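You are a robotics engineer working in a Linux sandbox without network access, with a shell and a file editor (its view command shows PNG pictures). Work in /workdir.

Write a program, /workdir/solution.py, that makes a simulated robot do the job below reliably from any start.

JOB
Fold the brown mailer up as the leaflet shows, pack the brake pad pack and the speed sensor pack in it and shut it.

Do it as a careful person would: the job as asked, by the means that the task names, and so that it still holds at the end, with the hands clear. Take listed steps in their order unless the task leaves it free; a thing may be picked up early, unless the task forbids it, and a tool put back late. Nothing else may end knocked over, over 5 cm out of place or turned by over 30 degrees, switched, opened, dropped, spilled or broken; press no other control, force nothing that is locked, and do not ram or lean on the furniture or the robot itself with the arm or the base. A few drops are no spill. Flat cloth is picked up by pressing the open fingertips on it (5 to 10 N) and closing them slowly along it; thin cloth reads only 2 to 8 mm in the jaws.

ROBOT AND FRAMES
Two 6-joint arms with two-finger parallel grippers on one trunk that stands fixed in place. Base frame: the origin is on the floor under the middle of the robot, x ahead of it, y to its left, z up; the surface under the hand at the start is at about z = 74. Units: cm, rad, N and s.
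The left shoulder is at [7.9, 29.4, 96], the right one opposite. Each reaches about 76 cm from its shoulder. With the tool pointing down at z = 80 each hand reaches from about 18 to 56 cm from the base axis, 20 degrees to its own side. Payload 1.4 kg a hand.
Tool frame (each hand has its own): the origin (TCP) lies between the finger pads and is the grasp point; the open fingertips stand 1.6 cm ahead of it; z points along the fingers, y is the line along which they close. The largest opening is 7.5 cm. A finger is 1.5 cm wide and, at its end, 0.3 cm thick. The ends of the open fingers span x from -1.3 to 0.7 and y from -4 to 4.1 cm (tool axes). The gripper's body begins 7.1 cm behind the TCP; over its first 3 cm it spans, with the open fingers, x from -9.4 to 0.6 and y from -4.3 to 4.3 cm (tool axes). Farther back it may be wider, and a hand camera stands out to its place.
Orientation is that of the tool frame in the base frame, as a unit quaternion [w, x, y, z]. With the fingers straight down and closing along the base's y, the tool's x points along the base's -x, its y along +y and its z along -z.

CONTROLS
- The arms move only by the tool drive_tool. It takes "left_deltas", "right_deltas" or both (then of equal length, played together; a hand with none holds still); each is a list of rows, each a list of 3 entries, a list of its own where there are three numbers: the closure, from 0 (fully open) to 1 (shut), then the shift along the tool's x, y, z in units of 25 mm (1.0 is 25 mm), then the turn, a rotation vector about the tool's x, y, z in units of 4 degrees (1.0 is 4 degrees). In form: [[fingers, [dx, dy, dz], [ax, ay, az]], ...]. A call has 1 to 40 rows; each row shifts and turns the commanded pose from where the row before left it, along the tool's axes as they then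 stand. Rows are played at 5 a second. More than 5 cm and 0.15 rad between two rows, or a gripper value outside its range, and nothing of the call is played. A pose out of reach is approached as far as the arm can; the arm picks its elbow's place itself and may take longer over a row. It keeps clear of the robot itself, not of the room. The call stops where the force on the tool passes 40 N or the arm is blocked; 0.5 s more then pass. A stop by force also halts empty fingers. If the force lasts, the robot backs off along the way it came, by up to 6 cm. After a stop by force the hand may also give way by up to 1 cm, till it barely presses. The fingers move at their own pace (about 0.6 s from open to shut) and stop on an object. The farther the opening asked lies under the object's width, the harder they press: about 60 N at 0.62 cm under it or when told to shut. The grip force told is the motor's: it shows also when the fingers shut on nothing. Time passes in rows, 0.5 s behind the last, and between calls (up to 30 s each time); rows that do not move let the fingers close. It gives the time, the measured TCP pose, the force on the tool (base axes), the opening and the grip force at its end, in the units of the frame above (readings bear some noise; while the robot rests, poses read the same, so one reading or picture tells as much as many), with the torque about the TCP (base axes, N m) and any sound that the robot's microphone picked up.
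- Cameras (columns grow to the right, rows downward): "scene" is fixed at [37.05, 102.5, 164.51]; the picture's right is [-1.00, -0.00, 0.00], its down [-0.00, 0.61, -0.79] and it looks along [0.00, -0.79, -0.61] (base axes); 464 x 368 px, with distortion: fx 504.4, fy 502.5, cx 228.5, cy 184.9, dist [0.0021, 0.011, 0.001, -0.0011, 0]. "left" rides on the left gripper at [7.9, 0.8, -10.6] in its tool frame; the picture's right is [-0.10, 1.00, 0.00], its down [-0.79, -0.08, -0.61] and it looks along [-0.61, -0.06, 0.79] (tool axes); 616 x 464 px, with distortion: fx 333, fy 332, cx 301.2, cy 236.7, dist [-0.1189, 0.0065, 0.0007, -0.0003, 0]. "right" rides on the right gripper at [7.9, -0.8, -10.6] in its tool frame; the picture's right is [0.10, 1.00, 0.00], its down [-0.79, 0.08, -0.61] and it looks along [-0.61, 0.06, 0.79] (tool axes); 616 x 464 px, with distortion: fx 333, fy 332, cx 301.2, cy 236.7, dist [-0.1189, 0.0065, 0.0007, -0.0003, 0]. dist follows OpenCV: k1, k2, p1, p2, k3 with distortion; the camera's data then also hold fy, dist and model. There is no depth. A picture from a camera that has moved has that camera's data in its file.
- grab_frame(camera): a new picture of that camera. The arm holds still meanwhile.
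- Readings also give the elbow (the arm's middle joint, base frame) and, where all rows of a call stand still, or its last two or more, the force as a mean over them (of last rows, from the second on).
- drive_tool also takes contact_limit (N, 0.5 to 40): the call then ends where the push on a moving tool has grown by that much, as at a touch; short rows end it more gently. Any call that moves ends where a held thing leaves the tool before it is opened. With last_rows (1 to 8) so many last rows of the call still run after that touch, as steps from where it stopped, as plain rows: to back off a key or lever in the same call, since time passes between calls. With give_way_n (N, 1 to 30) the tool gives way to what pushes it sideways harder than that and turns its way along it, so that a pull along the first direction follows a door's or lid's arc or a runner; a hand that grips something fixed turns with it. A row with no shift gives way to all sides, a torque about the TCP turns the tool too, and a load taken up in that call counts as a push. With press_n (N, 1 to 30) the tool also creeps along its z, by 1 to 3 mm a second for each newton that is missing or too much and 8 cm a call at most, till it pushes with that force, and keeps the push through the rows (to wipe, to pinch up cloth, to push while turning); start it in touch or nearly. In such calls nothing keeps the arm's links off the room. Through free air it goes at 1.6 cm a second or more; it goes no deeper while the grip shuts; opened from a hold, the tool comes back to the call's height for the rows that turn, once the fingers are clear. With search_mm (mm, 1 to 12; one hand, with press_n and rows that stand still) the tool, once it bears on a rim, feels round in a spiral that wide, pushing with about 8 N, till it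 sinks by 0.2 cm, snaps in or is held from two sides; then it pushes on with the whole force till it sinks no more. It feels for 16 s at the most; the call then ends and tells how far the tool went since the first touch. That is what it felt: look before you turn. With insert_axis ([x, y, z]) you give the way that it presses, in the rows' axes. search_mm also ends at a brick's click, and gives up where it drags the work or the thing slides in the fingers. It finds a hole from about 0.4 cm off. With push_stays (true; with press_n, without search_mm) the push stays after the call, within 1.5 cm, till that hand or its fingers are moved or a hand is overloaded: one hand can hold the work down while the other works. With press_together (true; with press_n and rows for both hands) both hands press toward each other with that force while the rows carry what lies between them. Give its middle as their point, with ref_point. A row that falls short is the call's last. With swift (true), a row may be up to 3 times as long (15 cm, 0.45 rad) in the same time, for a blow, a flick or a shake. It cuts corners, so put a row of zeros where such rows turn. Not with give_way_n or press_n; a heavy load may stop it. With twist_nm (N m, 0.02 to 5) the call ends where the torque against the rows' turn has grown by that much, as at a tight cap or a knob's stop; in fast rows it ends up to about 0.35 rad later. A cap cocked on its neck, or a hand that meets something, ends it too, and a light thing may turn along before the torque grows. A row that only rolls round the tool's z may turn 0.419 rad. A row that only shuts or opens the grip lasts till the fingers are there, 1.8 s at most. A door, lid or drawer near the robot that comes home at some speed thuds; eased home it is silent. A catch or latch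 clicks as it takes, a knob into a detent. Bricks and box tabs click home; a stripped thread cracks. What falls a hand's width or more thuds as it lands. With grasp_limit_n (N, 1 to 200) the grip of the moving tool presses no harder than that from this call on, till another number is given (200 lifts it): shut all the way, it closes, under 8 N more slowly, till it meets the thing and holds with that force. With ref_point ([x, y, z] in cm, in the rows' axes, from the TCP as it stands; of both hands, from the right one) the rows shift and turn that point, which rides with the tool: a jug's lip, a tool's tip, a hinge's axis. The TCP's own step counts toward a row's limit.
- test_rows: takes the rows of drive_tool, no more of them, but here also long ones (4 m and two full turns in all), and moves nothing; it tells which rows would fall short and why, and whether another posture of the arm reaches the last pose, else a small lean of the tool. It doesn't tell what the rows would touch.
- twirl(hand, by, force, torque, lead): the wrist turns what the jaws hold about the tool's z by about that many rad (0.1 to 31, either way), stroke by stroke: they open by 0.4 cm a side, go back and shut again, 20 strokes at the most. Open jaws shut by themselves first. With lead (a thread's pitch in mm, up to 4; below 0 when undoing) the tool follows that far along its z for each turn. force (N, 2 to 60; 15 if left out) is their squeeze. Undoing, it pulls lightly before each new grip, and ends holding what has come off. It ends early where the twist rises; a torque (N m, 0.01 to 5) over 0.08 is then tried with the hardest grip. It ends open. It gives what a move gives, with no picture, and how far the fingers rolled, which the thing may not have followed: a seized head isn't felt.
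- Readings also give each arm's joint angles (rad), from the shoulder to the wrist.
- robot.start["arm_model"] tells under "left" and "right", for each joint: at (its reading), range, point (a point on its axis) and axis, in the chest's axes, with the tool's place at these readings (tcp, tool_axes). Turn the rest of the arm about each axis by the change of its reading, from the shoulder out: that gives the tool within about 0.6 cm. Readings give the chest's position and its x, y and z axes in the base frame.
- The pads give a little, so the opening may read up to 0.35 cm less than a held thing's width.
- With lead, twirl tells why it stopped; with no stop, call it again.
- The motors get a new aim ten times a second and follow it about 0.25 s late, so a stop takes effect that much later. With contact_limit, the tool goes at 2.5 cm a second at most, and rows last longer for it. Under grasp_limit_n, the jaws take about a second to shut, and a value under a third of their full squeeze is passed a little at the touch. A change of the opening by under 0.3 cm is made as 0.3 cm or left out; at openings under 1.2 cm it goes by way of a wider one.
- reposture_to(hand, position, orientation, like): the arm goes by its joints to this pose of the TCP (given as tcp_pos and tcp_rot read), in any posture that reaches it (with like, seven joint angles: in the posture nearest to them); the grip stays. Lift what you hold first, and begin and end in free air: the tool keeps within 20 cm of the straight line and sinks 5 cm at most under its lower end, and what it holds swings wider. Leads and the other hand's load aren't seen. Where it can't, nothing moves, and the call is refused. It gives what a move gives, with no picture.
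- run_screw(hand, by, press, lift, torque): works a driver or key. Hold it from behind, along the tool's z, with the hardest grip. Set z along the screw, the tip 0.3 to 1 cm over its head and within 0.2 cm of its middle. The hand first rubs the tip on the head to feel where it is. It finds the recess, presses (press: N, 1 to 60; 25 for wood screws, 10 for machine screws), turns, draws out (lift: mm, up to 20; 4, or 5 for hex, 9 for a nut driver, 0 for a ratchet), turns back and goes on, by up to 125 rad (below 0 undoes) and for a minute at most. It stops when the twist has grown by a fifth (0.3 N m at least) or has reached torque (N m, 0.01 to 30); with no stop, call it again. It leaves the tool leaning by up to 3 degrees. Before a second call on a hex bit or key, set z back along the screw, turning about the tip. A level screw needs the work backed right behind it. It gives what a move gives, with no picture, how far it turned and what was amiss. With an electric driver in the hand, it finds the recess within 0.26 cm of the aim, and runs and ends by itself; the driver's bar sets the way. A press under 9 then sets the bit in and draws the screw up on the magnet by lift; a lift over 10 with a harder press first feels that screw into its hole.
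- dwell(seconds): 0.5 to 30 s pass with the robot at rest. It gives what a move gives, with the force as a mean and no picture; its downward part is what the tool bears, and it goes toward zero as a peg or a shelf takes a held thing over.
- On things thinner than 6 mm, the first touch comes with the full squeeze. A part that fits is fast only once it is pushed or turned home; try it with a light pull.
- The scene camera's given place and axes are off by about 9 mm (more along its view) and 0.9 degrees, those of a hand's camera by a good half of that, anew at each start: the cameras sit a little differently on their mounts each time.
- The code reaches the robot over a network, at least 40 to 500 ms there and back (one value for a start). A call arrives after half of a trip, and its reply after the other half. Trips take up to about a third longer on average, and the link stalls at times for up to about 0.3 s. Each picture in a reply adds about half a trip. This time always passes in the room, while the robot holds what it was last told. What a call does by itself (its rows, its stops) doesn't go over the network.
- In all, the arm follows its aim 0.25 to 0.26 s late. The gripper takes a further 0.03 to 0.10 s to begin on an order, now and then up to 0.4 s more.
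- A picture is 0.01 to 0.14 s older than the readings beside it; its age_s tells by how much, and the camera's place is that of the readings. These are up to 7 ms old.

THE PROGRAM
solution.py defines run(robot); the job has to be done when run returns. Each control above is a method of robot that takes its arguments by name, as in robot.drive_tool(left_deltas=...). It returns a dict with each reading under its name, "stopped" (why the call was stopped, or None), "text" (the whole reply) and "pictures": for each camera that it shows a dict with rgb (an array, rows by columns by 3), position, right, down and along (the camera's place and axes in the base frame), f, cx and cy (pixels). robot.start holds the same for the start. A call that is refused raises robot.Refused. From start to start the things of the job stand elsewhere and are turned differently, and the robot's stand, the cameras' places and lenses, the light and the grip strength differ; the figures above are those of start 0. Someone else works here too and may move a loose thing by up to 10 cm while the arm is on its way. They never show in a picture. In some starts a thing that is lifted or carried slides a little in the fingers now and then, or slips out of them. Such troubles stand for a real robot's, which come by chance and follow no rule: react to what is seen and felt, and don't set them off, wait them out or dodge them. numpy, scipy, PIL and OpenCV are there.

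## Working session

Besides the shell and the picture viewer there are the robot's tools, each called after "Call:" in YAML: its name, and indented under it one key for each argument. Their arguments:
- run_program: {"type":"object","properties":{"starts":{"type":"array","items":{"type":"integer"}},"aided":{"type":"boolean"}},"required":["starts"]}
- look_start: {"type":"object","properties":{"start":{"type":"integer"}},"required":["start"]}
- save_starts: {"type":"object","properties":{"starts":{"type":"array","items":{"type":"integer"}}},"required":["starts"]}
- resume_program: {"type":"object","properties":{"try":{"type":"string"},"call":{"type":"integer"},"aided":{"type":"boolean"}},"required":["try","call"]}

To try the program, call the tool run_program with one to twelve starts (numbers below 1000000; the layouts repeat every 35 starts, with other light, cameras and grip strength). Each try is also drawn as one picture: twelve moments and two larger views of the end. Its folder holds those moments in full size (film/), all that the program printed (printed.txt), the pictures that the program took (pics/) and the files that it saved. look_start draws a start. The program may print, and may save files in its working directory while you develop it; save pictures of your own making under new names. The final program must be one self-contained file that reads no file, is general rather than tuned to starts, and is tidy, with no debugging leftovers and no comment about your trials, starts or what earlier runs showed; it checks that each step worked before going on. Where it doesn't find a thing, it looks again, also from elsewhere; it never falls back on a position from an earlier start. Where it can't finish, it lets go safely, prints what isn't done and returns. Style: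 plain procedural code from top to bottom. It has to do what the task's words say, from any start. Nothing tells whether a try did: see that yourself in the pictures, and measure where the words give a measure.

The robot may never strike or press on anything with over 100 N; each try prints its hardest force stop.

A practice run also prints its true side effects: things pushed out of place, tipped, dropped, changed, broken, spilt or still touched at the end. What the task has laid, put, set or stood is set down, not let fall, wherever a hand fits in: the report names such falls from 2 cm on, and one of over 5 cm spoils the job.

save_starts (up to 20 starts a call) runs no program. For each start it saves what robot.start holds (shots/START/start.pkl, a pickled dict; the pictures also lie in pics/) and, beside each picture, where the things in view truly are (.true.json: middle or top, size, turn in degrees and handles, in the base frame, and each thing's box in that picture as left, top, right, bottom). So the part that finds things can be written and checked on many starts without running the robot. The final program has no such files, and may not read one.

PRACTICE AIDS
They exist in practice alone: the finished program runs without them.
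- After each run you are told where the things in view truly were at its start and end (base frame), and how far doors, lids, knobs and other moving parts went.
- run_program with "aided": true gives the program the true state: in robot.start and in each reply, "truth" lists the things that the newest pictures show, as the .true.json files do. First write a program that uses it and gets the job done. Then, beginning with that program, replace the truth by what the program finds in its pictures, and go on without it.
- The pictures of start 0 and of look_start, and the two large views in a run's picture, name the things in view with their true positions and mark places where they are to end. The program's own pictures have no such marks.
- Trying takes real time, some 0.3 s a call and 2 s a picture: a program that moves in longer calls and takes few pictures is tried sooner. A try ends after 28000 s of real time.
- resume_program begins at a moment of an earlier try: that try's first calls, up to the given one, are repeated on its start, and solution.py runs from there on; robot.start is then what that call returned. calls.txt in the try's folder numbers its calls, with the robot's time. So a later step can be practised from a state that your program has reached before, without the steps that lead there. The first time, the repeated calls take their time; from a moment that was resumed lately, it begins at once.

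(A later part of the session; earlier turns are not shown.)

```bash
cd /workdir; cat src/d_model.py src/e_plan.py
```

```text
# ---------------------------------------------------------------- the mailer

def panel_table():
    """Each panel's parent, a point on its crease, the way it points from there, and its corners, all lying flat."""
    def both(half):
        return half + [(-x, y) for x, y in half[::-1]]

    table = {"base": (None, (0, 5.65), (0, -1), both([(9.32, -5.65), (9.32, 5.65)])),
             "front": ("base", (0, -5.65), (0, -1), both([(9, -11.37), (9, -5.65)])),
             "back": ("base", (0, 5.65), (0, 1), both([(9, 5.65), (9, 11.45)])),
             "lid": ("back", (0, 11.45), (0, 1), both([(8.2, 11.45), (8.2, 22.43)])),
             "tuck": ("lid", (0, 22.43), (0, 1), both([(7.75, 22.43), (7.75, 25.2), (7.4, 26.4), (6.6, 27.25), (5.6, 27.5)]))}
    ear = [(9, 5.98), (14.1, 5.98), (14.1, 9.65), (11.6, 11.05), (9, 11.2)]
    for side, mark in ((1, "+"), (-1, "-")):
        for name, parent, corners in (
                ("front ear", "front", [(x, -y) for x, y in ear]),
                ("back ear", "back", ear),
                ("wing", "lid", [(8.2, 11.7), (9.2, 11.9), (10.2, 12.55), (11.3, 13.7), (13, 16.2), (13, 20.05), (8.2, 21.7)]),
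                ("outer", "base", [(9.32, -5.8), (15.12, -5.8), (15.12, 5.8), (9.32, 5.8)]),
                ("top", "outer" + mark, [(15.12, -5.42), (15.8, -5.42), (15.8, 5.42), (15.12, 5.42)]),
                ("inner", "top" + mark, [(15.8, -5.42), (21.3, -5.1), (21.3, 5.1), (15.8, 5.42)])):
            table[name + mark] = (parent, (side * corners[0][0], 0), (side, 0), [(side * x, y) for x, y in corners])
    panels = {}
    for name, (parent, crease, outward, corners) in table.items():
        corners = np.array(corners, float)
        sides = np.roll(corners, -1, 0) - corners
        normals = sides[:, ::-1] * [1, -1] / np.linalg.norm(sides, axis=1)[:, None]
        normals *= np.sign(((corners - corners.mean(0)) * normals).sum(1))[:, None]
        panels[name] = {"parent": parent, "crease": np.r_[crease, MID], "axis": np.cross(np.r_[outward, 0.0], [0, 0, 1.0]),
                        "corners": corners, "normals": normals, "limits": (corners * normals).sum(1)}
    return panels


MID = 0.15
PANELS = panel_table()
FLAT = {name: 0.0 for name in PANELS}


def folded(folds):
    """For each panel, the turn and shift that take it from lying flat to where it is, in the mailer's frame."""
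    places = {None: (np.eye(3), np.zeros(3))}
    for name, panel in PANELS.items():
        R, t = places[panel["parent"]]
        own = spin(panel["axis"] * np.radians(folds[name]))
        places[name] = (R @ own, t + R @ (panel["crease"] - own @ panel["crease"]))
    return places


def on_panel(name, point, folds):
    R, t = folded(folds)[name]
    return R @ np.asarray(point, float) + t


def gaps_to_card(points, folds):
    """For each panel, its name and how far points, in the mailer's frame, are from it."""
    for name, (R, t) in list(folded(folds).items())[1:]:
        local = (points - t) @ R
        beside = np.maximum((local[..., :2] @ PANELS[name]["normals"].T - PANELS[name]["limits"]).max(-1), 0)
        yield name, np.hypot(beside, local[..., 2] - MID) - MID


# ---------------------------------------------------------------- the arms' bulk, as balls (x, y, z, radius)

def finger_balls():
    balls = []
    for depth, thick, back in ((0.2, 0.35, 0.7), (0.9, 0.5, 1.4), (1.7, 0.65, 2.2), (2.6, 0.9, 3.0), (3.6, 1.25, 4.0),
                               (4.8, 1.7, 5.2), (6.0, 2.3, 7.2), (7.2, 2.9, 9.4)):
        for x in np.linspace(0.65 - thick / 2, thick / 2 - back, min(int((back + 0.65) / 0.9) + 1, 4)):
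            balls.append([x, thick / 2, TIP - depth, thick / 2])
    return np.array(balls)


FINGER = finger_balls()
BODY = np.array([[x, y, -8.1, 1.7] for x in (-8, -5.6, -3.2, -0.8) for y in (-3.2, 0, 3.2)]
                + [[-4.4, 0, -11, 3.1], [-4.4, 0, -14, 3.1], [8.8, 0, -11.8, 2.3], [5.5, 0, -13, 1.2], [2, 0, -13, 1.2]])


def arm_balls(hand, q, opening):
    """The balls of an arm, in the base frame, for any number of postures; the fingers' come first."""
    p, R = forward(hand, q)
    fingers = FINGER + [0, opening / 2, 0, 0]
    own = np.r_[fingers, fingers * [1, -1, 1, 1], BODY]
    centres = p[..., None, :] + own[:, :3] @ np.swapaxes(R, -1, -2)
    shoulder, elbow, knuckle, wrist = links(hand, q)
    hinge = about(2, q[..., 0])[..., 1]
    crook = elbow + 0.24 * np.cross(knuckle - elbow, hinge)
    chain = [wrist, wrist + 0.7 * np.cross(wrist - knuckle, hinge), elbow, (elbow + shoulder) / 2, 0.75 * elbow + 0.25 * shoulder]
    chain += [knuckle + (crook - knuckle) * t for t in (0, 0.2, 0.4, 0.6, 0.8, 1)]
    return np.concatenate([centres, np.stack(chain, -2)], -2), np.r_[own[:, 3], [3.7] * len(chain)]


# ---------------------------------------------------------------- choosing how the hands stand

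UP = np.array([0.0, 0.0, 1.0])
FINGERS = 2 * len(FINGER)
TIPS = np.r_[np.tile(FINGER[:, 2] > -0.5, 2), np.zeros(len(BODY) + 11, bool)]
HULL = np.array([[0, 3.3, -0.4, 3.5], [0, -3.3, -0.4, 3.5], [-4.3, 0, -7.3, 8.5], [8.7, 0, -12.1, 3.5]])
SWAYING = ("lid", "tuck", "wing+", "wing-")
COARSE = np.r_[np.tile((FINGER[:, 2] > 1.2) | (FINGER[:, 2] < -2.5), 2), np.ones(len(BODY) + 11, bool)]


def to_room(point):
    origin, B = box_frame(S["box"])
    return origin + B @ np.asarray(point, float)


def to_mailer(points, box=None):
    origin, B = box_frame(S["box"] if box is None else box)
    return (points - origin) @ B


def pokes(toward, spread, tilts, best):
    """Tool axes that point down and, tilted, toward a heading or beside it, at any roll; with what each costs."""
    options = []
    for tilt in tilts:
        for aside in spread if tilt else [0]:
            R = turn("z", np.degrees(np.arctan2(toward[1], toward[0])) + aside) @ turn("y", -tilt) @ DOWN
            options += [(R @ turn("z", roll), abs(tilt - best) / 150 + abs(aside) / 300) for roll in range(0, 360, 30)]
    return options


def straddles(across, pitches, best=0.0):
    """Tool axes whose fingers close along a line, pitched about it; with what each costs."""
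    across = unit(across)
    z = unit(across * across[2] - UP)
    return [(spin(across * np.radians(pitch)) @ frame(z, flip * np.cross(across, z)), abs(pitch - best) / 150)
            for pitch in pitches for flip in (1, -1)]


def clearance(centres, radii, at):
    """How clear an arm's balls are, at a stop, of the card, the table and the packs: 1 is ample, 0 touches.

    The fingertips may touch the panels that the stop names under touch, the whole fingers those under grip.
    """
    local, folds = to_mailer(centres, at.get("box")), dict(S["folds"], **at.get("folds", {}))
    finger = np.arange(len(radii)) < FINGERS
    ample, gap = np.where(finger, 0.5, 1.3), np.full(local.shape[:-1], 99.0)
    for name, near in gaps_to_card(local, folds):
        if name in at.get("grip", ()):
            near = near + 99 * finger
        elif name in at.get("touch", ()):
            near = near + 99 * TIPS + 0.4 * finger
        elif name in SWAYING:
            near = near - at.get("sway", 0.1) * np.maximum(local[..., 2] - 3, 0)
        gap = np.minimum(gap, near)
    gap = np.minimum(gap, np.where(TIPS, 99, centres[..., 2] - TABLE))
    for pack in S["packs"].values():
        if "pack" not in at.get("grip", ()):
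            near = (centres - [pack["x"], pack["y"], TABLE + 0.85]) @ turn("z", pack["yaw"])
            gap = np.minimum(gap, np.linalg.norm(np.maximum(np.abs(near) - np.array(pack["size"]) / 2, 0), axis=-1) - 0.5)
    return ((gap - radii) / ample).min(-1)


def gap_to_body(hand, q):
    """How far the hull that the robot keeps round a hand is from its chest and shoulders."""
    p, R = forward(hand, q)
    centres = np.abs(p[..., None, :] + HULL[:, :3] @ np.swapaxes(R, -1, -2))
    chest = np.linalg.norm(np.maximum(centres - [14.6, 40, 85.3], 0), axis=-1)
    shoulder = np.linalg.norm(np.maximum(np.abs(centres - [6.8, 30, 92]) - [0, 0, 5], 0), axis=-1) - 3.7
    return (np.minimum(chest, shoulder) - HULL[:, 3]).min(-1)


def gap_between(a, a_radii, b, b_radii):
    a, b = a[..., COARSE, :], b[..., COARSE, :]
    squares = (a ** 2).sum(-1)[..., :, None] + (b ** 2).sum(-1)[..., None, :] - 2 * a @ np.swapaxes(b, -1, -2)
    return (np.sqrt(np.maximum(squares, 0)) - a_radii[COARSE, None] - b_radii[COARSE]).min((-1, -2))


def rate(hand, way, options, keep):
    """The best of the options (axes, cost, shift) for a hand to go a way: (score, axes, shift, balls at each stop)."""
    axes, costs = np.array([o[0] for o in options]), np.array([o[1] for o in options])
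    shifts = np.array([o[2] if len(o) > 2 else np.zeros(3) for o in options])
    postures, score = [], np.ones(len(options))
    for s in way:
        origin, B = box_frame(s.get("box", S["box"]))
        R = B @ s["R"] @ axes
        q, room = inverse(hand, origin + (s["tip"] + shifts @ s["R"].T) @ B.T - TIP * R[..., 2], R)
        postures.append(q)
        score = np.min([score, (room - 0.03) / 0.15, (gap_to_body(hand, q) - 0.8 - np.linalg.norm(s["force"]) / 8) / 2.5], 0)
    alive, balls = np.nonzero(score > 0)[0], []
    if not len(alive):
        return []
    for s, q in zip(way, postures):
        balls.append(arm_balls(hand, q[alive], s["opening"]))
        score[alive] = np.minimum(score[alive], clearance(*balls[-1], s))
    centres = np.stack([b[0] for b in balls], 1).astype(np.float32)
    order = [k for k in np.argsort(costs[alive] - score[alive])[:keep] if score[alive[k]] > 0]
    return [dict(score=score[alive[k]], cost=costs[alive[k]], axes=axes[alive[k]], shift=shifts[alive[k]], balls=centres[k],
                 radii=balls[0][1]) for k in order]


def holding_way(way):
    return [stop([0, 0, 0.3], force=-20 * UP, folds=s.get("folds", {}), touch=s.get("under", ("base", "outer+", "outer-"))) for s in way]


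def holds(spots):
    """Ways to press a closed hand on any of some spots (x, y, z, cost)."""
    return shifted([(R, np.arccos(-R[2, 2]) / 4) for R, _ in pokes([1, 0], range(0, 360, 30), (0, 15, 28, 40), 0)[::2]], spots)


def standing(hand):
    """An arm where it is, in the form of a rated option."""
    centres, radii = arm_balls(hand, S[hand]["q"] + deflection(S[hand]["q"], S[hand]["errors"]), S[hand]["opening"])
    return dict(score=1.0, cost=0.0, balls=centres[None], radii=radii)


def choose(way, options, other_way=None, other_options=None, hands=HANDS):
    """Which hand goes a way and how, and how the other goes its own; without one, it stays where it is."""
    best, plan = -9.0, None
    for hand in hands:
        firsts = rate(hand, way, options, 40)
        seconds = rate(OTHER[hand], other_way, other_options, 250) if firsts and other_way else [standing(OTHER[hand])]
        count = min(len(way), len(other_way or way))
        for first in firsts if seconds else []:
            if first["score"] - first["cost"] <= best:
                break
            apart = gap_between(first["balls"][:count], first["radii"], np.array([s["balls"][:count] for s in seconds]), first["radii"]).min(1)
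            score = np.minimum(np.minimum([s["score"] for s in seconds], (apart - 2.5) / 3.5), first["score"])
            total = np.where(score > 0, score - first["cost"] - [s["cost"] for s in seconds], -9)
            if total.max() > best:
                k = total.argmax()
                best, plan = total[k], dict(first, hand=hand, score=score[k], other=dict(seconds[k], hand=OTHER[hand]))
    if plan is None:
        raise Hitch("the hands find no room for this")
    dev_plan(plan)
    return plan


def in_room(plan, way):
    """A way in the mailer's frame, as the chosen hand goes it."""
    stops = []
    for s in way:
        origin, B = box_frame(s.get("box", S["box"]))
        stops.append(dict(s, tip=origin + B @ (s["tip"] + s["R"] @ plan["shift"]), R=B @ s["R"] @ plan["axes"], force=(s["force"].reshape(2, 3) @ B.T).ravel()))
    return stops


def travel(hand, goal):
    """Goes to a stop through free air, by the joints, over or round whatever is in the way."""
    arm, other = S[hand], S[OTHER[hand]]
    if np.abs(arm["aim"] - arm["q"]).max() > 0.06 and not arm["force"].any():
        arm["aim"] = arm["q"] + np.clip(arm["aim"] - arm["q"], -0.5 * DRAG_DOWN, 0.5 * DRAG_UP)
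    start, end = arm["q"], within_limits(joints_for(hand, goal["tip"] - TIP * goal["R"][:, 2], goal["R"])[0])
    obstacle = arm_balls(OTHER[hand], other["q"], other["opening"])
    opening = max(arm["asked"], goal["opening"])
    chance, best, t = np.random.default_rng(0), (-99.0, None), np.linspace(0, 1, 12)[:, None]
    for attempt in range(80):
        lift = np.array([0, -0.12 * min(attempt, 3 + attempt % 3), 0, 0, 0, 0])
        vias = [within_limits(q + lift + chance.normal(0, [0.3, 0.15, 0.15, 0.2, 0.2, 0.3]) * (attempt > 5)) for q in (start, end)]
        corners = [start] + vias + [end]
        path = np.concatenate([a + (b - a) * t for a, b in zip(corners[:-1], corners[1:])])
        centres, radii = arm_balls(hand, path + deflection(start, arm["errors"]), opening)
        clear = np.min([clearance(centres, radii + arm.get("load", 0.0) * TIPS, {}) / 2.5,
                        gap_between(centres, radii, *obstacle) / 5, gap_to_body(hand, path) / 2.5], 0)
        tips = forward(hand, path)[0]
        needed = np.minimum(min(clear[0], 1) + np.linalg.norm(tips - tips[0], axis=1) / 8 - 0.15,
                            min(clear[-1], 1) + np.linalg.norm(tips - tips[-1], axis=1) / 8 - 0.15)
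        margin = (clear - np.minimum(needed, 1)).min()
        if margin > best[0]:
            best = margin, corners
        if margin >= 0:
            break
    dev_travel(hand, attempt, best[0])
    route = []
    for a, b in zip(best[1][:-1], best[1][1:]):
        rows = int(np.ceil(max(np.linalg.norm(forward(hand, a)[0] - forward(hand, b)[0]) / 3.5, np.abs(a - b).max() / 0.125)))
        route += [(a + (b - a) * k / rows, arm["asked"], np.zeros(6)) for k in range(1, rows + 1)]
    route.append((end, goal["opening"], np.zeros(6)))
    if not play({hand: against_friction(hand, route)}):
        raise Hitch("the %s arm was stopped on its way" % hand)
    if goal["exact"]:
        settle(hand, goal)
```

```bash
cd /workdir; ls runs/065_start0 runs/065_start0/pics | head -60; ls runs/065_start0/*.png
```

```text
runs/065_start0:
calls.txt
film
film.png
pics
printed.txt
solution.py
state_543.pkl
state_587.pkl
state_629.pkl

runs/065_start0/pics:
558_right.json
558_right.png
560_left.json
560_left.png
567_scene.json
567_scene.png
568_left.json
568_left.png
569_right.json
569_right.png
574_right.json
574_right.png
587_scene.json
587_scene.png
588_left.json
588_left.png
589_right.json
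589_right.png
597_left.json
597_left.png
604_scene.json
604_scene.png
605_left.json
605_left.png
606_right.json
606_right.png
607_scene.json
607_scene.png
608_left.json
608_left.png
609_right.json
609_right.png
614_scene.json
614_scene.png
615_left.json
615_left.png
616_right.json
616_right.png
619_left.json
619_left.png
622_scene.json
622_scene.png
623_left.json
623_left.png
625_scene.json
625_scene.png
626_left.json
626_left.png
runs/065_start0/film.png
```

```bash
cd /workdir; cat src/g_steps.py src/h_more.py
```

```text
# ---------------------------------------------------------------- strokes

ALL = tuple(PANELS)
LIMIT = 118.0


def grips(inward, pitches, best=0.0):
    """Tool axes, in a flat panel's frame, that take it by its faces; with what each costs."""
    z = np.r_[inward, 0.0]
    return [(turn("z", p) @ frame(z, flip * np.cross(UP, z)), abs(p - best) / 150) for p in pitches for flip in (1, -1)]


def shifted(options, shifts):
    """Each of the options at each of some shifts (x, y, z, cost)."""
    return [(R, cost + shift[3], np.array(shift[:3], float)) for R, cost in options for shift in shifts]


def riding(name, point, folds, **more):
    """A stop that rides on a panel."""
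    R, t = folded(dict(S["folds"], **folds))[name]
    return stop(R @ np.asarray(point, float) + t, R, folds=folds, **more)


def press(plan, force=15.0):
    """Sets a closed hand on its spot and keeps it pressing there."""
    way = in_room(plan, [stop([0, 0, 4]), stop([0, 0, 1.1], exact=0.25), stop([0, 0, 0.3], step=0.3),
                         stop([0, 0, 0.3], force=[0, 0, -force])])
    travel(plan["hand"], way[0])
    if not move(plan["hand"], way[1:]):
        raise Hitch("the hold on the mailer was stopped")


def let_go(hand, back=5.0, opening=None):
    """Takes the load off a hand, opens it if asked, and draws it back along its fingers and upward."""
    tip, R = pose_of(hand)
    move(hand, [stop(tip, R, S[hand]["asked"])])
    if opening:
        jaws(hand, opening, 3)
    away = -R[:, 2] if opening else unit(UP - R[:, 2])
    move(hand, [stop(tip + back * away, R, S[hand]["asked"], step=2)])


def rest_stop(hand):
    R = turn("z", -15 * SIDE[hand]) @ DOWN
    return stop([27, 30 * SIDE[hand], 96], R, JAW)


def withdraw(hands=HANDS):
    for hand in hands:
        if np.linalg.norm(pose_of(hand)[0] - rest_stop(hand)["tip"]) > 3:
            travel(hand, rest_stop(hand))


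def wait(seconds):
    take_readings(S["robot"].dwell(seconds=seconds))


def front_lift_way():
    """One pad presses against the front wall's edge and takes it up, about the back crease."""
    inward, gape = np.array([0, 1.0, 0]), 3.2
    edge, across = np.array([0, -11.37, 0]), inward * np.cos(0.2) + UP * np.sin(0.2)
    pad, more = edge + gape / 2 * across, dict(opening=gape, grip=ALL, under=("back", "base"))
    way = [stop(pad - 0.9 * inward + 3 * UP, **more), stop(pad - 0.6 * inward + 0.7 * UP, exact=0.12, **more),
           stop(pad - 0.6 * inward, step=0.3, **more), stop(pad - 0.6 * inward, force=-6 * UP, pause=0.2, **more),
           stop(pad, force=6 * inward - 4 * UP, step=0.2, pause=0.5, **more), stop(pad, force=12 * inward - 3 * UP, pause=0.5, **more)]
    for angle, push, lift in ((4, 12, 0.5), (8, 12, 1), (13, 12, 1.6), (20, 12, 2), (30, 12, 2), (41, 12, 2), (52, 12, 2),
                              (40, 6, 1), (28, 0, 0)):
        folds = {"base": angle, "back": angle, "front": 4.3 * lift}
        force = turn("x", -angle) @ [0, push, lift]
        way.append(stop(on_panel("front", edge, dict(FLAT, **folds)) + pad - edge, force=force, step=0.4 + angle / 80, folds=folds, **more))
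        if push == 12:
            way[-1].update(pause=0.2, near=2.0)
    way.append(stop(way[-1]["tip"] - 2 * inward + UP, folds=folds, **more))
    return way, straddles(across, range(-30, 31, 10))


FRONT_GRIP = [0, -7.8, MID]


def on_front(base, back, front, down=0.0, ahead=0.0, **more):
    """The stop of a hand that grips the front wall."""
    folds = {"base": base, "back": back, "front": front}
    more = dict(dict(grip=ALL, under=("back", "base"), step=1.2), **more)
    return riding("front", FRONT_GRIP, folds, force=turn("x", -base) @ [0, 0, ahead] - down * UP, **more)


def walls_way(raised):
    """The raised front wall is gripped, swung over the back crease and back, and then folded over its own."""
    R, folds = turn("x", -35), {"base": raised, "back": raised}
    middle = on_panel("front", [0, -9.6, MID], dict(FLAT, **folds))
    more = dict(opening=5.0, under=("back", "base"), folds=folds)
    reach = [stop(middle - 4 * R[:, 1], R, **more), stop(middle + 1.8 * R[:, 1], R, exact=0.15, grip=ALL, **more)]
    held = [on_front(a, a, f, ahead=3) for a, f in ((20, 15), (40, 5), (60, 0))] + [on_front(78, 78, 0, down=10, ahead=3)]
    over = [on_front(a, a, 0, down=12, ahead=3) for a in (92, 106, LIMIT)]
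    back = [on_front(100, 100, 0, 8), on_front(82, 82, 0, 4), on_front(66, 66, 0, 2), on_front(45, 66, 5), on_front(22, 66, 20),
            on_front(0, 66, 45, 4)] + [on_front(0, 66, a, 6) for a in (70, 95, LIMIT)]
    return reach, held, over, back


def raise_walls():
    lift, straddling = front_lift_way()
    reach, held, over, back = walls_way(18)
    spots = [(x, 8.2, 0, abs(abs(x) - 3) / 30) for x in (-5, -3, 3, 5)]
    plan = choose(reach + held + over + back, shifted(grips([0, 1], range(-40, 41, 10)), [(x, 0, 0, abs(x) / 30) for x in (-3, 0, 3)]),
                  holding_way(reach + held), holds(spots))
    hand, holder = plan["hand"], plan["other"]
    first = choose(lift, shifted(straddling, [(holder["shift"][0], 0, 0, 0)]), holding_way(lift),
                   [(holder["axes"], 0, holder["shift"])], hands=[hand])
    press(holder, 20)
    lift = in_room(first, lift)
    travel(hand, lift[0])
    if not move(hand, lift[1:]):
        raise Hitch('the pad slipped')
    observe('lifted')
    reach = in_room(plan, walls_way(S["folds"]["back"])[0])
    travel(hand, reach[0])
    move(hand, reach[1:])
    jaws(hand, 0, 4)
    move(hand, in_room(plan, held))
    peek('held')
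    S["folds"].update(held[-1]["folds"])
    let_go(OTHER[hand])
    withdraw([OTHER[hand]])
    move(hand, in_room(plan, over))
    peek('over')
    wait(15)
    move(hand, in_room(plan, back))
    peek('front')
    wait(15)
    move(hand, in_room(plan, [on_front(0, 66, 92, 4), on_front(0, 66, 68)]))
    return plan


def follow(plan, way):
    """The chosen hand comes to the start of a way and goes it."""
    travel(plan["hand"], in_room(plan, way)[0])
    observe(cams=(plan["hand"],), quiet=True)
    return move(plan["hand"], in_room(plan, way)[1:])


def pushing(name, spot, angle, force=0.0, **more):
    """The stop of a closed fingertip on a panel's outer face."""
    s = riding(name, np.r_[spot, -0.35], {name: angle})
    return stop(s["tip"], force=force * s["R"][:, 2], folds={name: angle}, touch=(name,), **dict(dict(step=1.2), **more))


def overbend(name, side):
    """A fingertip presses the front or the back wall far over, so that it springs back upright."""
    end, now = (1 if name == "back" else -1), S["folds"][name]
    spot = [5.0 * side, 10.5 * end + 0.3]
    first, out = pushing(name, spot, now)["tip"], np.array([0, end, 0.0])
    lead = {name: max(now, 70)}
    way = [stop(first + 12 * out + 6 * UP, folds=lead), stop(first + 5 * out + UP, folds=lead), stop(first + 1.2 * out, folds=lead, touch=(name,))]
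    way += [pushing(name, spot, a, f, step=0.8) for a, f in ((78, 3), (95, 5), (110, 6), (125, 6), (138, 7))]
    way.append(pushing(name, spot, 150, 13, pause=12))
    way += [pushing(name, spot, a) for a in (135, 115, 98, 84)]
    way.append(stop(way[-1]["tip"] + 5 * out + 2 * UP, folds={name: 85}))
    spots = [(side * x, -end * y, 0, abs(x - 12) / 30) for x in (8, 12, 14, 17) for y in (0, 3.5)]
    under = [dict(s, under=["base"] + [panel + mark for panel in ("outer", "top", "inner") for mark in "+-"]) for s in way]
    way = [dict(s, sway=0.0) for s in way]
    plan = choose(way, pokes(-out, range(-60, 61, 20), (25, 35, 45, 55), 40), holding_way(under), holds(spots))
    press(plan["other"], 22)
    follow(plan, way)
    S["folds"][name] = 87
    let_go(plan["other"]["hand"])
    withdraw()


def over_front(front, height, **more):
    return riding("front", [0, FRONT_GRIP[1] - height, MID], {"front": front}, grip=("front",), **more)


def carry_way(goal):
    front, start = S["folds"]["front"], S["box"]
    way = [over_front(front, 6, opening=4), over_front(front, 0, opening=4, exact=0.15), over_front(front, 0, rows=4, pause=0.2)]
    way += [over_front(front, 0.3, box=start + (goal - start) * t) for t in np.linspace(0, 1, 7)]
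    return way + [over_front(front, 0, box=goal, exact=0.15), over_front(front, 0, box=goal, opening=4, pause=0.2),
                  over_front(front, 6, box=goal, opening=4)]


def carry_box(goal):
    """Takes the front wall and slides the mailer to another place and heading, in as many grips as it needs."""
    options = shifted(grips([0, 1], range(-40, 41, 10)), [(x, 0, 0, abs(x) / 30) for x in (-4, 0, 4)])
    for _ in range(6):
        change = np.r_[goal[:2] - S["box"][:2], wrap(goal[2] - S["box"][2])]
        if np.linalg.norm(change * [1, 1, 0.2]) < 1.5:
            return withdraw()
        for share in (1, 0.7, 0.5, 0.3):
            way = carry_way(S["box"] + share * change)
            if any(option["score"] > 0.3 for hand in HANDS for option in rate(hand, way, options, 1)):
                break
        plan = choose(way, options)
        withdraw([OTHER[plan["hand"]]])
        follow(plan, way)
        S["box"] = way[-1]["box"]
        observe()


UPRIGHT = 88.0


def hold_stop(front=UPRIGHT, down=12.0, **more):
    return over_front(front, 0, force=-down * UP, **more)


def release():
    """The hand that holds the front wall lets it spring back gently and goes away."""
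    hold = S.pop("hold", None)
    if hold:
        rest = hold["rest"]
        move(hold["hand"], in_room(hold, [hold_stop(rest + 2, 0), over_front(rest + 2, 0, opening=4, pause=0.2), over_front(rest, 6, opening=4)]))
        S["folds"]["front"] = rest
    withdraw()


def while_held(way, options, side):
    """Plans a way for one hand while the other holds the front wall upright, and has it take that hold."""
    hold = S.get("hold")
    holding = [dict(hold_stop(), folds=s.get("folds", {})) for s in way]
    if hold:
        try:
            return choose(way, options, holding, [(hold["axes"], 0, hold["shift"])], hands=[OTHER[hold["hand"]]])
        except Hitch:
            release()
    rest = S["folds"]["front"]
    reach = [over_front(rest, 6, opening=4), over_front(rest, 0, opening=4, exact=0.15), over_front(rest, 0, rows=4, pause=0.2)]
    choices = shifted(grips([0, 1], range(-40, 41, 10), -25 * side), [(-side * x, 0, 0, (6 - x) / 20) for x in (6, 3)])
    plan = choose(way, options, holding + reach, choices)
    S["hold"] = dict(plan["other"], rest=rest)
    follow(plan["other"], reach + [hold_stop(rest), hold_stop()])
    S["folds"]["front"] = UPRIGHT
    return plan


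def fold_ear(name):
    """A fingertip pushes an ear round into the box, so far that it springs back square."""
    side, end = (1 if "+" in name else -1), (1 if "back" in name else -1)
    now = S["folds"][name]

    def at(angle, force=0.0, **more):
        s = pushing(name, [12.4 * side, (7.8 if end > 0 else 8.6) * end], angle, force * (0.3 + angle / 230))
        return dict(s, R=turn("z", -side * end * 0.3 * (angle - 90)), **more)

    behind, away = at(now - 34, folds={}, touch=()), np.array([side, 0.4 * end, 0.7])
    way = [dict(behind, tip=behind["tip"] + d * away) for d in (6, 3, 0)] + [at(a, 2.2 + 0.4 * end) for a in np.linspace(now + 10, 160 + 4 * end, 7)]
    way[3]["grip"] = way[4]["grip"] = (name,)
    way[-1]["pause"] = 3.0
    way += [at(125), at(100), at(78, folds={name: 90})]
    way.append(dict(way[-1], tip=way[-1]["tip"] + [5 * side, 0, 4]))
    follow(while_held(way, pokes([-side, 0], range(-60, 61, 20), (15, 25, 35, 45, 55), 40), side), way)
    S["folds"][name] = 90


def flap_stop(side, x, z, tilt, opening, angles, push=(0, 0), **more):
    """A stop, by its outer fingertip, of a hand that leans out over a side flap and closes across it."""
    mark = "+" if side > 0 else "-"
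    R, names = turn("y", tilt * side), [name + mark for name in ("outer", "top", "inner")]
    folds = dict(zip(names, angles))
    for ear in ("front ear" + mark, "back ear" + mark):
        folds[ear] = max(S["folds"][ear], angles[0])
        names += [ear] * (angles[0] > 80)
    return stop([x * side, 0, z] - R[:, 0] * side * opening / 2, R, opening, [push[0] * side, 0, push[1]], folds=folds, grip=names, **more)


def on_arc(angle, radius, below):
    """The place beside a straight side flap, at a distance from its crease."""
    a = np.radians(angle)
    return 9.32 + radius * np.cos(a) + below * np.sin(a), MID + radius * np.sin(a) - below * np.cos(a)


def on_ear(side, back, out=0.0, down=0.0, **more):
    name = "back ear" + ("+" if side > 0 else "-")
    return riding(name, [side * (11.3 + out), 8.7 + out, MID], {"back": back}, force=[0, 0, -down, 0, -0.035 * side * down, 0], grip=(name,), sway=0.03, **more)


def on_wall(side, out=0.0, down=0.0, **more):
    names = [name + ("+" if side > 0 else "-") for name in ("outer", "top", "inner", "front ear", "back ear")]
    return stop([8.98 * side, -0.5 * out, 3 + out], force=[0, 0, -down, 0, -0.02 * side * down, 0], grip=names, sway=0.03, **more)


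def raise_side(side):
    """The box is lifted for a finger to get under a side flap, which it then swings up."""
    def wedge(x, z, angle, force=0.0, **more):
        a = np.radians(angle)
        return flap_stop(side, x, z, 52, 0, (angle, 0, 0), push=(-force * np.sin(a), force * np.cos(a)), **more)

    under = [wedge(26, 4, 0), wedge(23, 1.2, 0), wedge(18.8, 1.2, 0, exact=0.3)]
    swing = [wedge(*at, step=1) for at in ((17, 3.2, 35, 2), (14.5, 4, 52, 3), (12, 4.4, 66, 4))]
    swing += [wedge(10.2, 4.6, 83, 5, step=1, pause=2), wedge(12, 4.4, 66), wedge(15, 4, 52), wedge(23, 5, 50)]
    plan = while_held(under + swing, straddles([1, 0, 0], range(-40, 41, 10)), side)
    hold = S["hold"]
    follow(plan, under[:2])
    move(hold["hand"], in_room(hold, [hold_stop(down=0), hold_stop(down=0, box=np.r_[S["box"], 4.5])]))
    move(plan["hand"], in_room(plan, under[2:]))
    move(hold["hand"], in_room(hold, [hold_stop(down=0, exact=0.15), hold_stop()]))
    S['box']=peek('down')[0]
    move(plan["hand"], in_room(plan, swing))


def roll_side(side):
    """One finger pushes the outer wall upright while the other takes the inner wall over its top and down."""
    rest = S["folds"]["outer" + ("+" if side > 0 else "-")]
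    lead = [flap_stop(side, x, z, 58, w, angles, push=(-f, 0), step=1) for x, z, w, angles, f in (
        (23, 5, 0, (rest, 0, 0), 0), (16, 3.5, 0, (max(rest, 48), 0, 0), 0), (13, 3.5, 0, (55, 0, 0), 0.5), (13, 3.5, 7.2, (82, 10, 5), 1))]
    roll = [flap_stop(side, x, z, tilt, w, angles, push=(-f, -d), step=0.8, exact=0.3, mend=2.0) for x, z, tilt, w, angles, f, d in (
        (11.3, 3.3, 58, 7, (90, 20, 12), 1, 0), (9.7, 3.0, 57, 6.5, (90, 35, 20), 1.5, 0.5), (9.6, 3.0, 45, 5.8, (90, 60, 20), 2, 1),
        (9.6, 3.0, 32, 5.1, (90, 85, 20), 2.5, 1), (9.55, 2.8, 16, 4.3, (90, 95, 35), 2.5, 1), (9.5, 2.3, 2, 3.3, (90, 95, 55), 2.5, 1))]
    pinch, seat = [[flap_stop(side, 9.5, z, 0, w, (90, 90, 90), push=(-2, -down), step=0.3, pause=0.4) for z, w, down in part] for part in (
        ((2.4, 2.5, 0), (2.7, 1.9, -2), (3.0, 1.4, -3), (3.0, 1.05, -1)), ((2.4, 1.05, 4), (2.0, 0.9, 8), (1.8, 0.9, 12)))]
    release()
    back = S["folds"]["back"]
    way = [dict(s, folds=dict(s["folds"], back=max(back, 86)), sway=0.02) for s in lead + roll + seat]
    options = straddles([1, 0, 0], range(-40, 41, 10))
    first = S["folds"]["inner" + ("-" if side > 0 else "+")] < 60
    if first:
        reach = [on_ear(-side, back, 5, opening=3.5), on_ear(-side, back, opening=3.5, exact=0.15), on_ear(-side, back, rows=4, pause=0.2)]
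        plan = choose(way, options, [on_ear(-side, 88, down=14)] * len(way) + reach,
                      shifted(grips([0, -1], [side * p for p in range(25, 61, 5)], side * 45), [(0, 0, 0, 0)]))
        follow(plan["other"], reach + [on_ear(-side, back, down=6), on_ear(-side, 76, down=14)])
    else:
        reach = [on_wall(-side, 6, opening=4), on_wall(-side, opening=4, exact=0.15), on_wall(-side, rows=4, pause=0.2)]
        plan = choose(way, options, [on_wall(-side, down=14)] * len(way) + reach, options)
        follow(plan["other"], reach + [on_wall(-side, down=14)])
    hand, holder = plan["hand"], plan["other"]["hand"]
    follow(plan, lead)
    observe('lead')
    if first:
        move(holder, in_room(plan["other"], [on_ear(-side, 87, down=14)]))
    for s in in_room(plan, roll + pinch):
        move(hand, [s]); peek(cams=(hand,))
    S["clicks"] = 0
    for s in in_room(plan, seat):
        if not S["clicks"]:
            move(hand, [s]); peek(cams=(hand,))
    let_go(hand, 7, opening=3.5)
    let_go(holder, 7, opening=3.5)
    withdraw()
```

```bash
cd /workdir; cat src/x_dev.py; cat src/b_cam.py; cat mos.py; ls runs/065_start0/film; sed -n '500,600p' runs/065_start0/calls.txt | cut -c1-100 | head -5
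```

```text
import pickle, time
np.set_printoptions(precision=2, suppress=True, linewidth=200)
NAMES={'front wall':'front','back wall':'back','lid':'lid','tuck flap':'tuck'}
for w,m in (('right','+'),('left','-')):
    NAMES.update({w+' front ear':'front ear'+m,w+' back ear':'back ear'+m,w+' lid wing':'wing'+m,w+' outer wall':'outer'+m,w+' wall top':'top'+m,w+' inner wall':'inner'+m})
def say(*a): print('t%.0f'%S['reply']['t'],*a)
def dev_reply(reply):
    if reply['stopped'] or 'out of reach' in reply['text']:
        say('STOP',(reply['stopped'] or '')[:75],[l[-110:] for l in reply['text'].split('\n') if 'reach' in l])
    if reply.get('heard'): say('HEARD',reply['heard'])
def ang(R): return 'tilt%.0f az%.0f x%s'%(np.degrees(np.arccos(np.clip(-R[2,2],-1,1))),np.degrees(np.arctan2(R[1,2],R[0,2])),R[:,0].round(1))
def dev_plan(p):
    o=p.get('other')
    if 'reply' in S: say('plan',p['hand'],'%.2f'%p['score'],ang(p['axes']),'| other %s %s'%(o['shift'],ang(o['axes'])) if o and 'axes' in o else '')
def dev_travel(hand,n,m):
    if m<0: say('travel',hand,n,'%.2f'%m)
def read_truth(r):
    return {t['name'].replace('brown mailer ','').replace('brown mailer','base'):t for t in r.get('truth',[])}
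def truth(tag='', cam='scene', adopt=False):
    T=read_truth(S['robot'].grab_frame(camera=cam))
    f={NAMES[n]:t['now'] for n,t in T.items() if n in NAMES}
    b=T.get('base')
    say('  TRUTH',tag,(b['centre'],b['yaw'],b['tilt']) if b else None,' '.join('%s=%.1f'%(n,a) for n,a in sorted(f.items()) if abs(a)>.6))
    if adopt:
        S['folds'].update(f)
        if b: S['box']=np.r_[b['centre'][:2],b['yaw']]
        for n,t in T.items():
            if n.endswith('pack'): S['packs'][n]=dict(x=t['centre'][0],y=t['centre'][1],yaw=t['yaw'],size=t['size'])
    return T
def rep(h,tag=''):
    o,B=box_frame(S['box']); a=S[h]
    say(tag,h[0],'tip',to_mailer(pose_of(h)[0]),'pull',((a['aim']-a['q'])*1e3).round().astype(int),'F',B.T@S['reply'][h+'_wrist_force'],'op',a['opening'])
def load(n):
    S['box'],e=pickle.load(open('/workdir/cal%d.pkl'%n,'rb'))
    for h in HANDS: S[h]['errors']=e[h]
def dev_stop(h,goal):
    if S.get('verbose') and S.get('only',h)==h:
        rep(h,'%s'%to_mailer(goal['tip']))
        if S['verbose']>2 and (goal.get('touch') or goal.get('grip')): peek(cams=S.get('cam',(h,)))
class Counted:
    def __init__(s,robot,n=0): s.r=robot; s.n=n; s.start=robot.start; s.Refused=robot.Refused
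    def __getattr__(s,name):
        def call(**k):
            s.n+=1
            return getattr(s.r,name)(**k)
        return call
def mark(tag):
    say('MARK',tag,'call',S['robot'].n)
    pickle.dump({k:v for k,v in S.items() if k not in('robot','reply','fit')},open('state_%d.pkl'%S['robot'].n,'wb'))
def resume(robot,run,call):
    import glob
    S.clear(); S.update(pickle.load(open(glob.glob('/workdir/runs/%03d_*/state_%d.pkl'%(run,call))[0],'rb')))
    S['robot']=Counted(robot,call); S['reply']=dict(robot.start); S['verbose']=0; S.pop('only',0); S.pop('cam',0)
    old={h:S[h]['q'].copy() for h in HANDS}; take_readings(robot.start)
    if max(np.abs(old[h]-S[h]['q']).max() for h in HANDS)>.015: say('REPLAY DIFFERS',[S[h]['q']-old[h] for h in HANDS])
def begin(robot):
    n=0 if read_truth(robot.start)['base']['centre'][0]>40 else 10
    set_up(Counted(robot)); load(n); b=S['box']; truth(adopt=True); S['box']=b
CENTRES={'base':(0,0),'lid':(0,16.94),'tuck':(0,24.97),'back':(0,8.55),'front':(0,-8.5)}
for s_,m in ((1,'+'),(-1,'-')): CENTRES.update({n+m:(s_*x,y) for n,(x,y) in {'wing':(10.31,17.04),'front ear':(11.47,-8.42),'back ear':(11.47,8.45),'outer':(12.22,0),'top':(15.46,0),'inner':(18.57,0)}.items()})
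def true_state(T,folds,box):
    folds=dict(folds); known={NAMES[n]:t['now'] for n,t in T.items() if n in NAMES}; folds.update(known)
    pts={NAMES.get(n,n):np.array(t['centre']) for n,t in T.items() if n in NAMES or n=='base'}
    free=[n for n in folds if n not in known]; x0=np.array([folds[n] for n in free])
    def res(x):
        o,B=box_frame(x[:3]); pl=folded(dict(folds,**dict(zip(free,x[3:]))))
        return np.concatenate([o+B@(pl[n][0]@np.r_[CENTRES[n],MID]+pl[n][1])-p for n,p in pts.items()]+[(x[3:]-x0)*.002])
    r=least_squares(res,np.r_[box,x0]); folds.update(zip(free,r.x[3:]))
    if abs(folds['base'])<.8: folds['base']=0.
    return r.x[:3],folds,np.abs(r.fun).max()
def show(folds): return ' '.join('%s=%.0f'%(n.replace('front ear','fe').replace('back ear','be'),a) for n,a in folds.items() if abs(a)>1.5)
def peek(tag='',cams=('scene',),quiet=False):
    T={}
    for c in cams: T.update(read_truth(S['robot'].grab_frame(camera=c)))
    box,folds,e=true_state(T,S['folds'],S['box'])
    if not quiet: say('  TRUE',tag,box,'e%.2f'%e,show({n+'?'*(n!='base' and n not in [NAMES.get(k) for k in T]):a for n,a in folds.items() if tag or abs(a-S.get('shown',FLAT)[n])>1.5}))
    if not quiet: S['shown']={n:a if tag or abs(a-S.get('shown',FLAT)[n])>1.5 else S.get('shown',FLAT)[n] for n,a in folds.items()}
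    return box,folds
def observe(tag='',cams=('scene','left','right'),quiet=False):
    S['box'],S['folds']=peek(tag,cams,quiet)


# ---------------------------------------------------------------- cameras

def project(view, points):
    d = (np.asarray(points, float) - view["p"]) @ view["R"]
    depth = np.maximum(d[..., 2], 1e-3)
    x, y = d[..., 0] / depth, d[..., 1] / depth
    k1, k2, p1, p2 = view["dist"][:4]
    r2 = np.minimum(x * x + y * y, 2.6)
    k = 1 + k1 * r2 + k2 * r2 * r2
    u = view["f"] * (x * k + 2 * p1 * x * y + p2 * (r2 + 2 * x * x)) + view["cx"]
    v = view["fy"] * (y * k + p1 * (r2 + 2 * y * y) + 2 * p2 * x * y) + view["cy"]
    return np.clip(np.stack([u, v], -1), -1e4, 1e4)


def sample(image, uv, outside=np.nan):
    uv = np.asarray(uv, np.float32)
    return cv2.remap(image, uv[..., 0], uv[..., 1], cv2.INTER_LINEAR, borderValue=(outside,) * 4)


def mount(hand, errors):
    """The hand camera's place and axes in the tool frame."""
    along = unit([-0.609, -0.059 * SIDE[hand], 0.791])
    R = frame(along, [-0.097 * SIDE[hand], 0.995, 0.0])
    return np.array([7.9, 0.8 * SIDE[hand], -10.6]) + errors[6:9], spin(errors[9:12]) @ R


def camera_pose(view, errors=None):
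    hand = view["camera"]
    errors = S[hand]["errors"] if errors is None else errors
    p, R = true_pose(hand, view["q"], view["lag"], errors)
    at, axes = mount(hand, errors)
    return p + R @ at, R @ axes


def look(camera):
    picture = S["robot"].grab_frame(camera=camera)["pictures"][camera]
    view = {"camera": camera, "rgb": np.asarray(picture["rgb"]), "f": picture["f"], "fy": picture.get("fy", picture["f"]),
            "cx": picture["cx"], "cy": picture["cy"], "dist": picture.get("dist", [0.0] * 5)}
    if camera in HANDS:
        view.update(q=S[camera]["q"].copy(), lag=S[camera]["lag"].copy(), opening=S[camera]["opening"])
        view["p"], view["R"] = camera_pose(view)
    else:
        view["p"], view["R"] = np.array(picture["position"], float), frame(picture["along"], picture["right"])
    return view
import sys,glob
from PIL import Image,ImageDraw
# usage: mos.py cols width files...
cols=int(sys.argv[1]); w=int(sys.argv[2]); fs=sys.argv[3:]
h=int(w*464/616)
M=Image.new('RGB',(cols*w,h*((len(fs)+cols-1)//cols)))
for i,f in enumerate(fs):
    im=Image.open(f).convert('RGB')
    if 'left.png' in f or 'right.png' in f: im=im.rotate(180)
    im=im.resize((w,h),Image.LANCZOS); ImageDraw.Draw(im).text((3,3),f.split('/')[-1],fill=(255,255,0))
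    M.paste(im,((i%cols)*w,(i//cols)*h))
M.save('/workdir/v/a.png')
00_713s.png
01_753s.png
02_787s.png
03_803s.png
04_808s.png
05_814s.png
06_830s.png
07_838s.png
08_844s.png
09_850s.png
10_858s.png
11_864s.png
500 722.4 s drive_tool
501 723.2 s drive_tool
502 724.0 s drive_tool
503 725.7 s drive_tool
504 725.8 s grab_frame
```

```bash
cd /workdir; R=runs/065_start0; python3 mos.py 3 500 $R/film/01_753s.png $R/film/02_787s.png $R/film/03_803s.png $R/film/04_808s.png $R/film/05_814s.png $R/pics/560_left.png; ls $R/pics | tr '\n' ' '
```

```text
558_right.json 558_right.png 560_left.json 560_left.png 567_scene.json 567_scene.png 568_left.json 568_left.png 569_right.json 569_right.png 574_right.json 574_right.png 587_scene.json 587_scene.png 588_left.json 588_left.png 589_right.json 589_right.png 597_left.json 597_left.png 604_scene.json 604_scene.png 605_left.json 605_left.png 606_right.json 606_right.png 607_scene.json 607_scene.png 608_left.json 608_left.png 609_right.json 609_right.png 614_scene.json 614_scene.png 615_left.json 615_left.png 616_right.json 616_right.png 619_left.json 619_left.png 622_scene.json 622_scene.png 623_left.json 623_left.png 625_scene.json 625_scene.png 626_left.json 626_left.png 628_scene.json 628_scene.png 629_left.json 629_left.png 631_scene.json 631_scene.png 632_left.json 632_left.png 634_scene.json 634_scene.png 635_left.json 635_left.png 637_scene.json 637_scene.png 638_left.json 638_left.png 640_scene.json 640_scene.png 641_left.json 641_left.png 648_scene.json 648_scene.png 649_left.json 649_left.png 650_right.json 650_right.png 653_scene.json 653_scene.png 654_left.json 654_left.png 656_scene.json 656_scene.png 657_left.json 657_left.png 663_scene.json 663_scene.png 664_left.json 664_left.png 666_scene.json 666_scene.png 667_left.json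 667_left.png 669_scene.json 669_scene.png 670_left.json 670_left.png 672_scene.json 672_scene.png 673_left.json 673_left.png 675_scene.json 675_scene.png 676_left.json 676_left.png 678_scene.json 678_scene.png 679_left.json 679_left.png 681_scene.json 681_scene.png 682_left.json 682_left.png 684_scene.json 684_scene.png 685_left.json 685_left.png 687_scene.json 687_scene.png 688_left.json 688_left.png 690_scene.json 690_scene.png 691_left.json 691_left.png 692_right.json 692_right.png 
```

View /workdir/v/a.png

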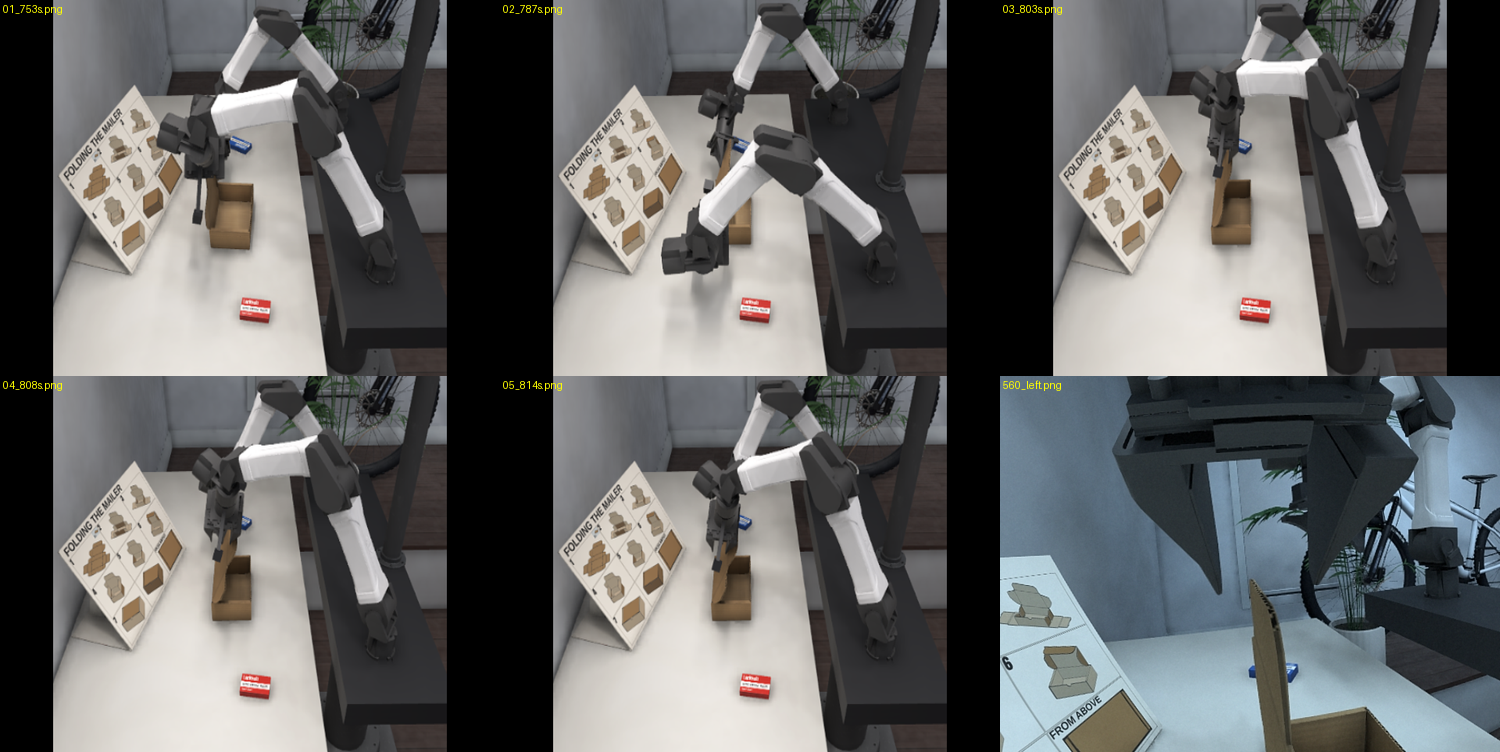

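```bash
cd /workdir; R=runs/065_start0; python3 mos.py 3 500 $R/pics/574_right.png $R/pics/588_left.png $R/pics/597_left.png $R/pics/605_left.png $R/pics/619_left.png $R/pics/626_left.png; sed -n '495,560p' $R/calls.txt | awk '{printf "%s:%s:%s ",$1,$2,substr($4,1,4)}'
```

```text
495:712.8:grab 496:718.9:driv 497:719.0:grab 498:720.7:driv 499:721.5:driv 500:722.4:driv 501:723.2:driv 502:724.0:driv 503:725.7:driv 504:725.8:grab 505:726.0:grab 506:726.2:grab 507:727.3:driv 508:728.1:driv 509:729.4:driv 510:735.9:driv 511:736.0:grab 512:737.5:driv 513:738.3:driv 514:739.2:driv 515:740.0:driv 516:740.9:driv 517:743.7:driv 518:744.5:driv 519:745.4:driv 520:747.8:driv 521:749.1:driv 522:751.1:driv 523:752.6:driv 524:752.7:grab 525:752.9:grab 526:753.1:grab 527:754.0:driv 528:754.9:driv 529:755.7:driv 530:756.5:driv 531:757.8:driv 532:766.5:driv 533:768.8:driv 534:768.9:grab 535:770.4:driv 536:771.2:driv 537:772.1:driv 538:774.9:driv 539:777.9:driv 540:780.9:driv 541:781.0:grab 542:781.2:grab 543:781.4:grab 544:781.6:grab 545:781.8:grab 546:782.0:grab 547:783.4:driv 548:784.2:driv 549:785.1:driv 550:786.4:driv 551:786.6:grab 552:786.8:grab 553:787.0:grab 554:795.9:driv 555:798.9:driv 556:799.0:grab 557:800.6:driv 558:801.4:driv 559:801.5:grab 560:801.7:grab 
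```

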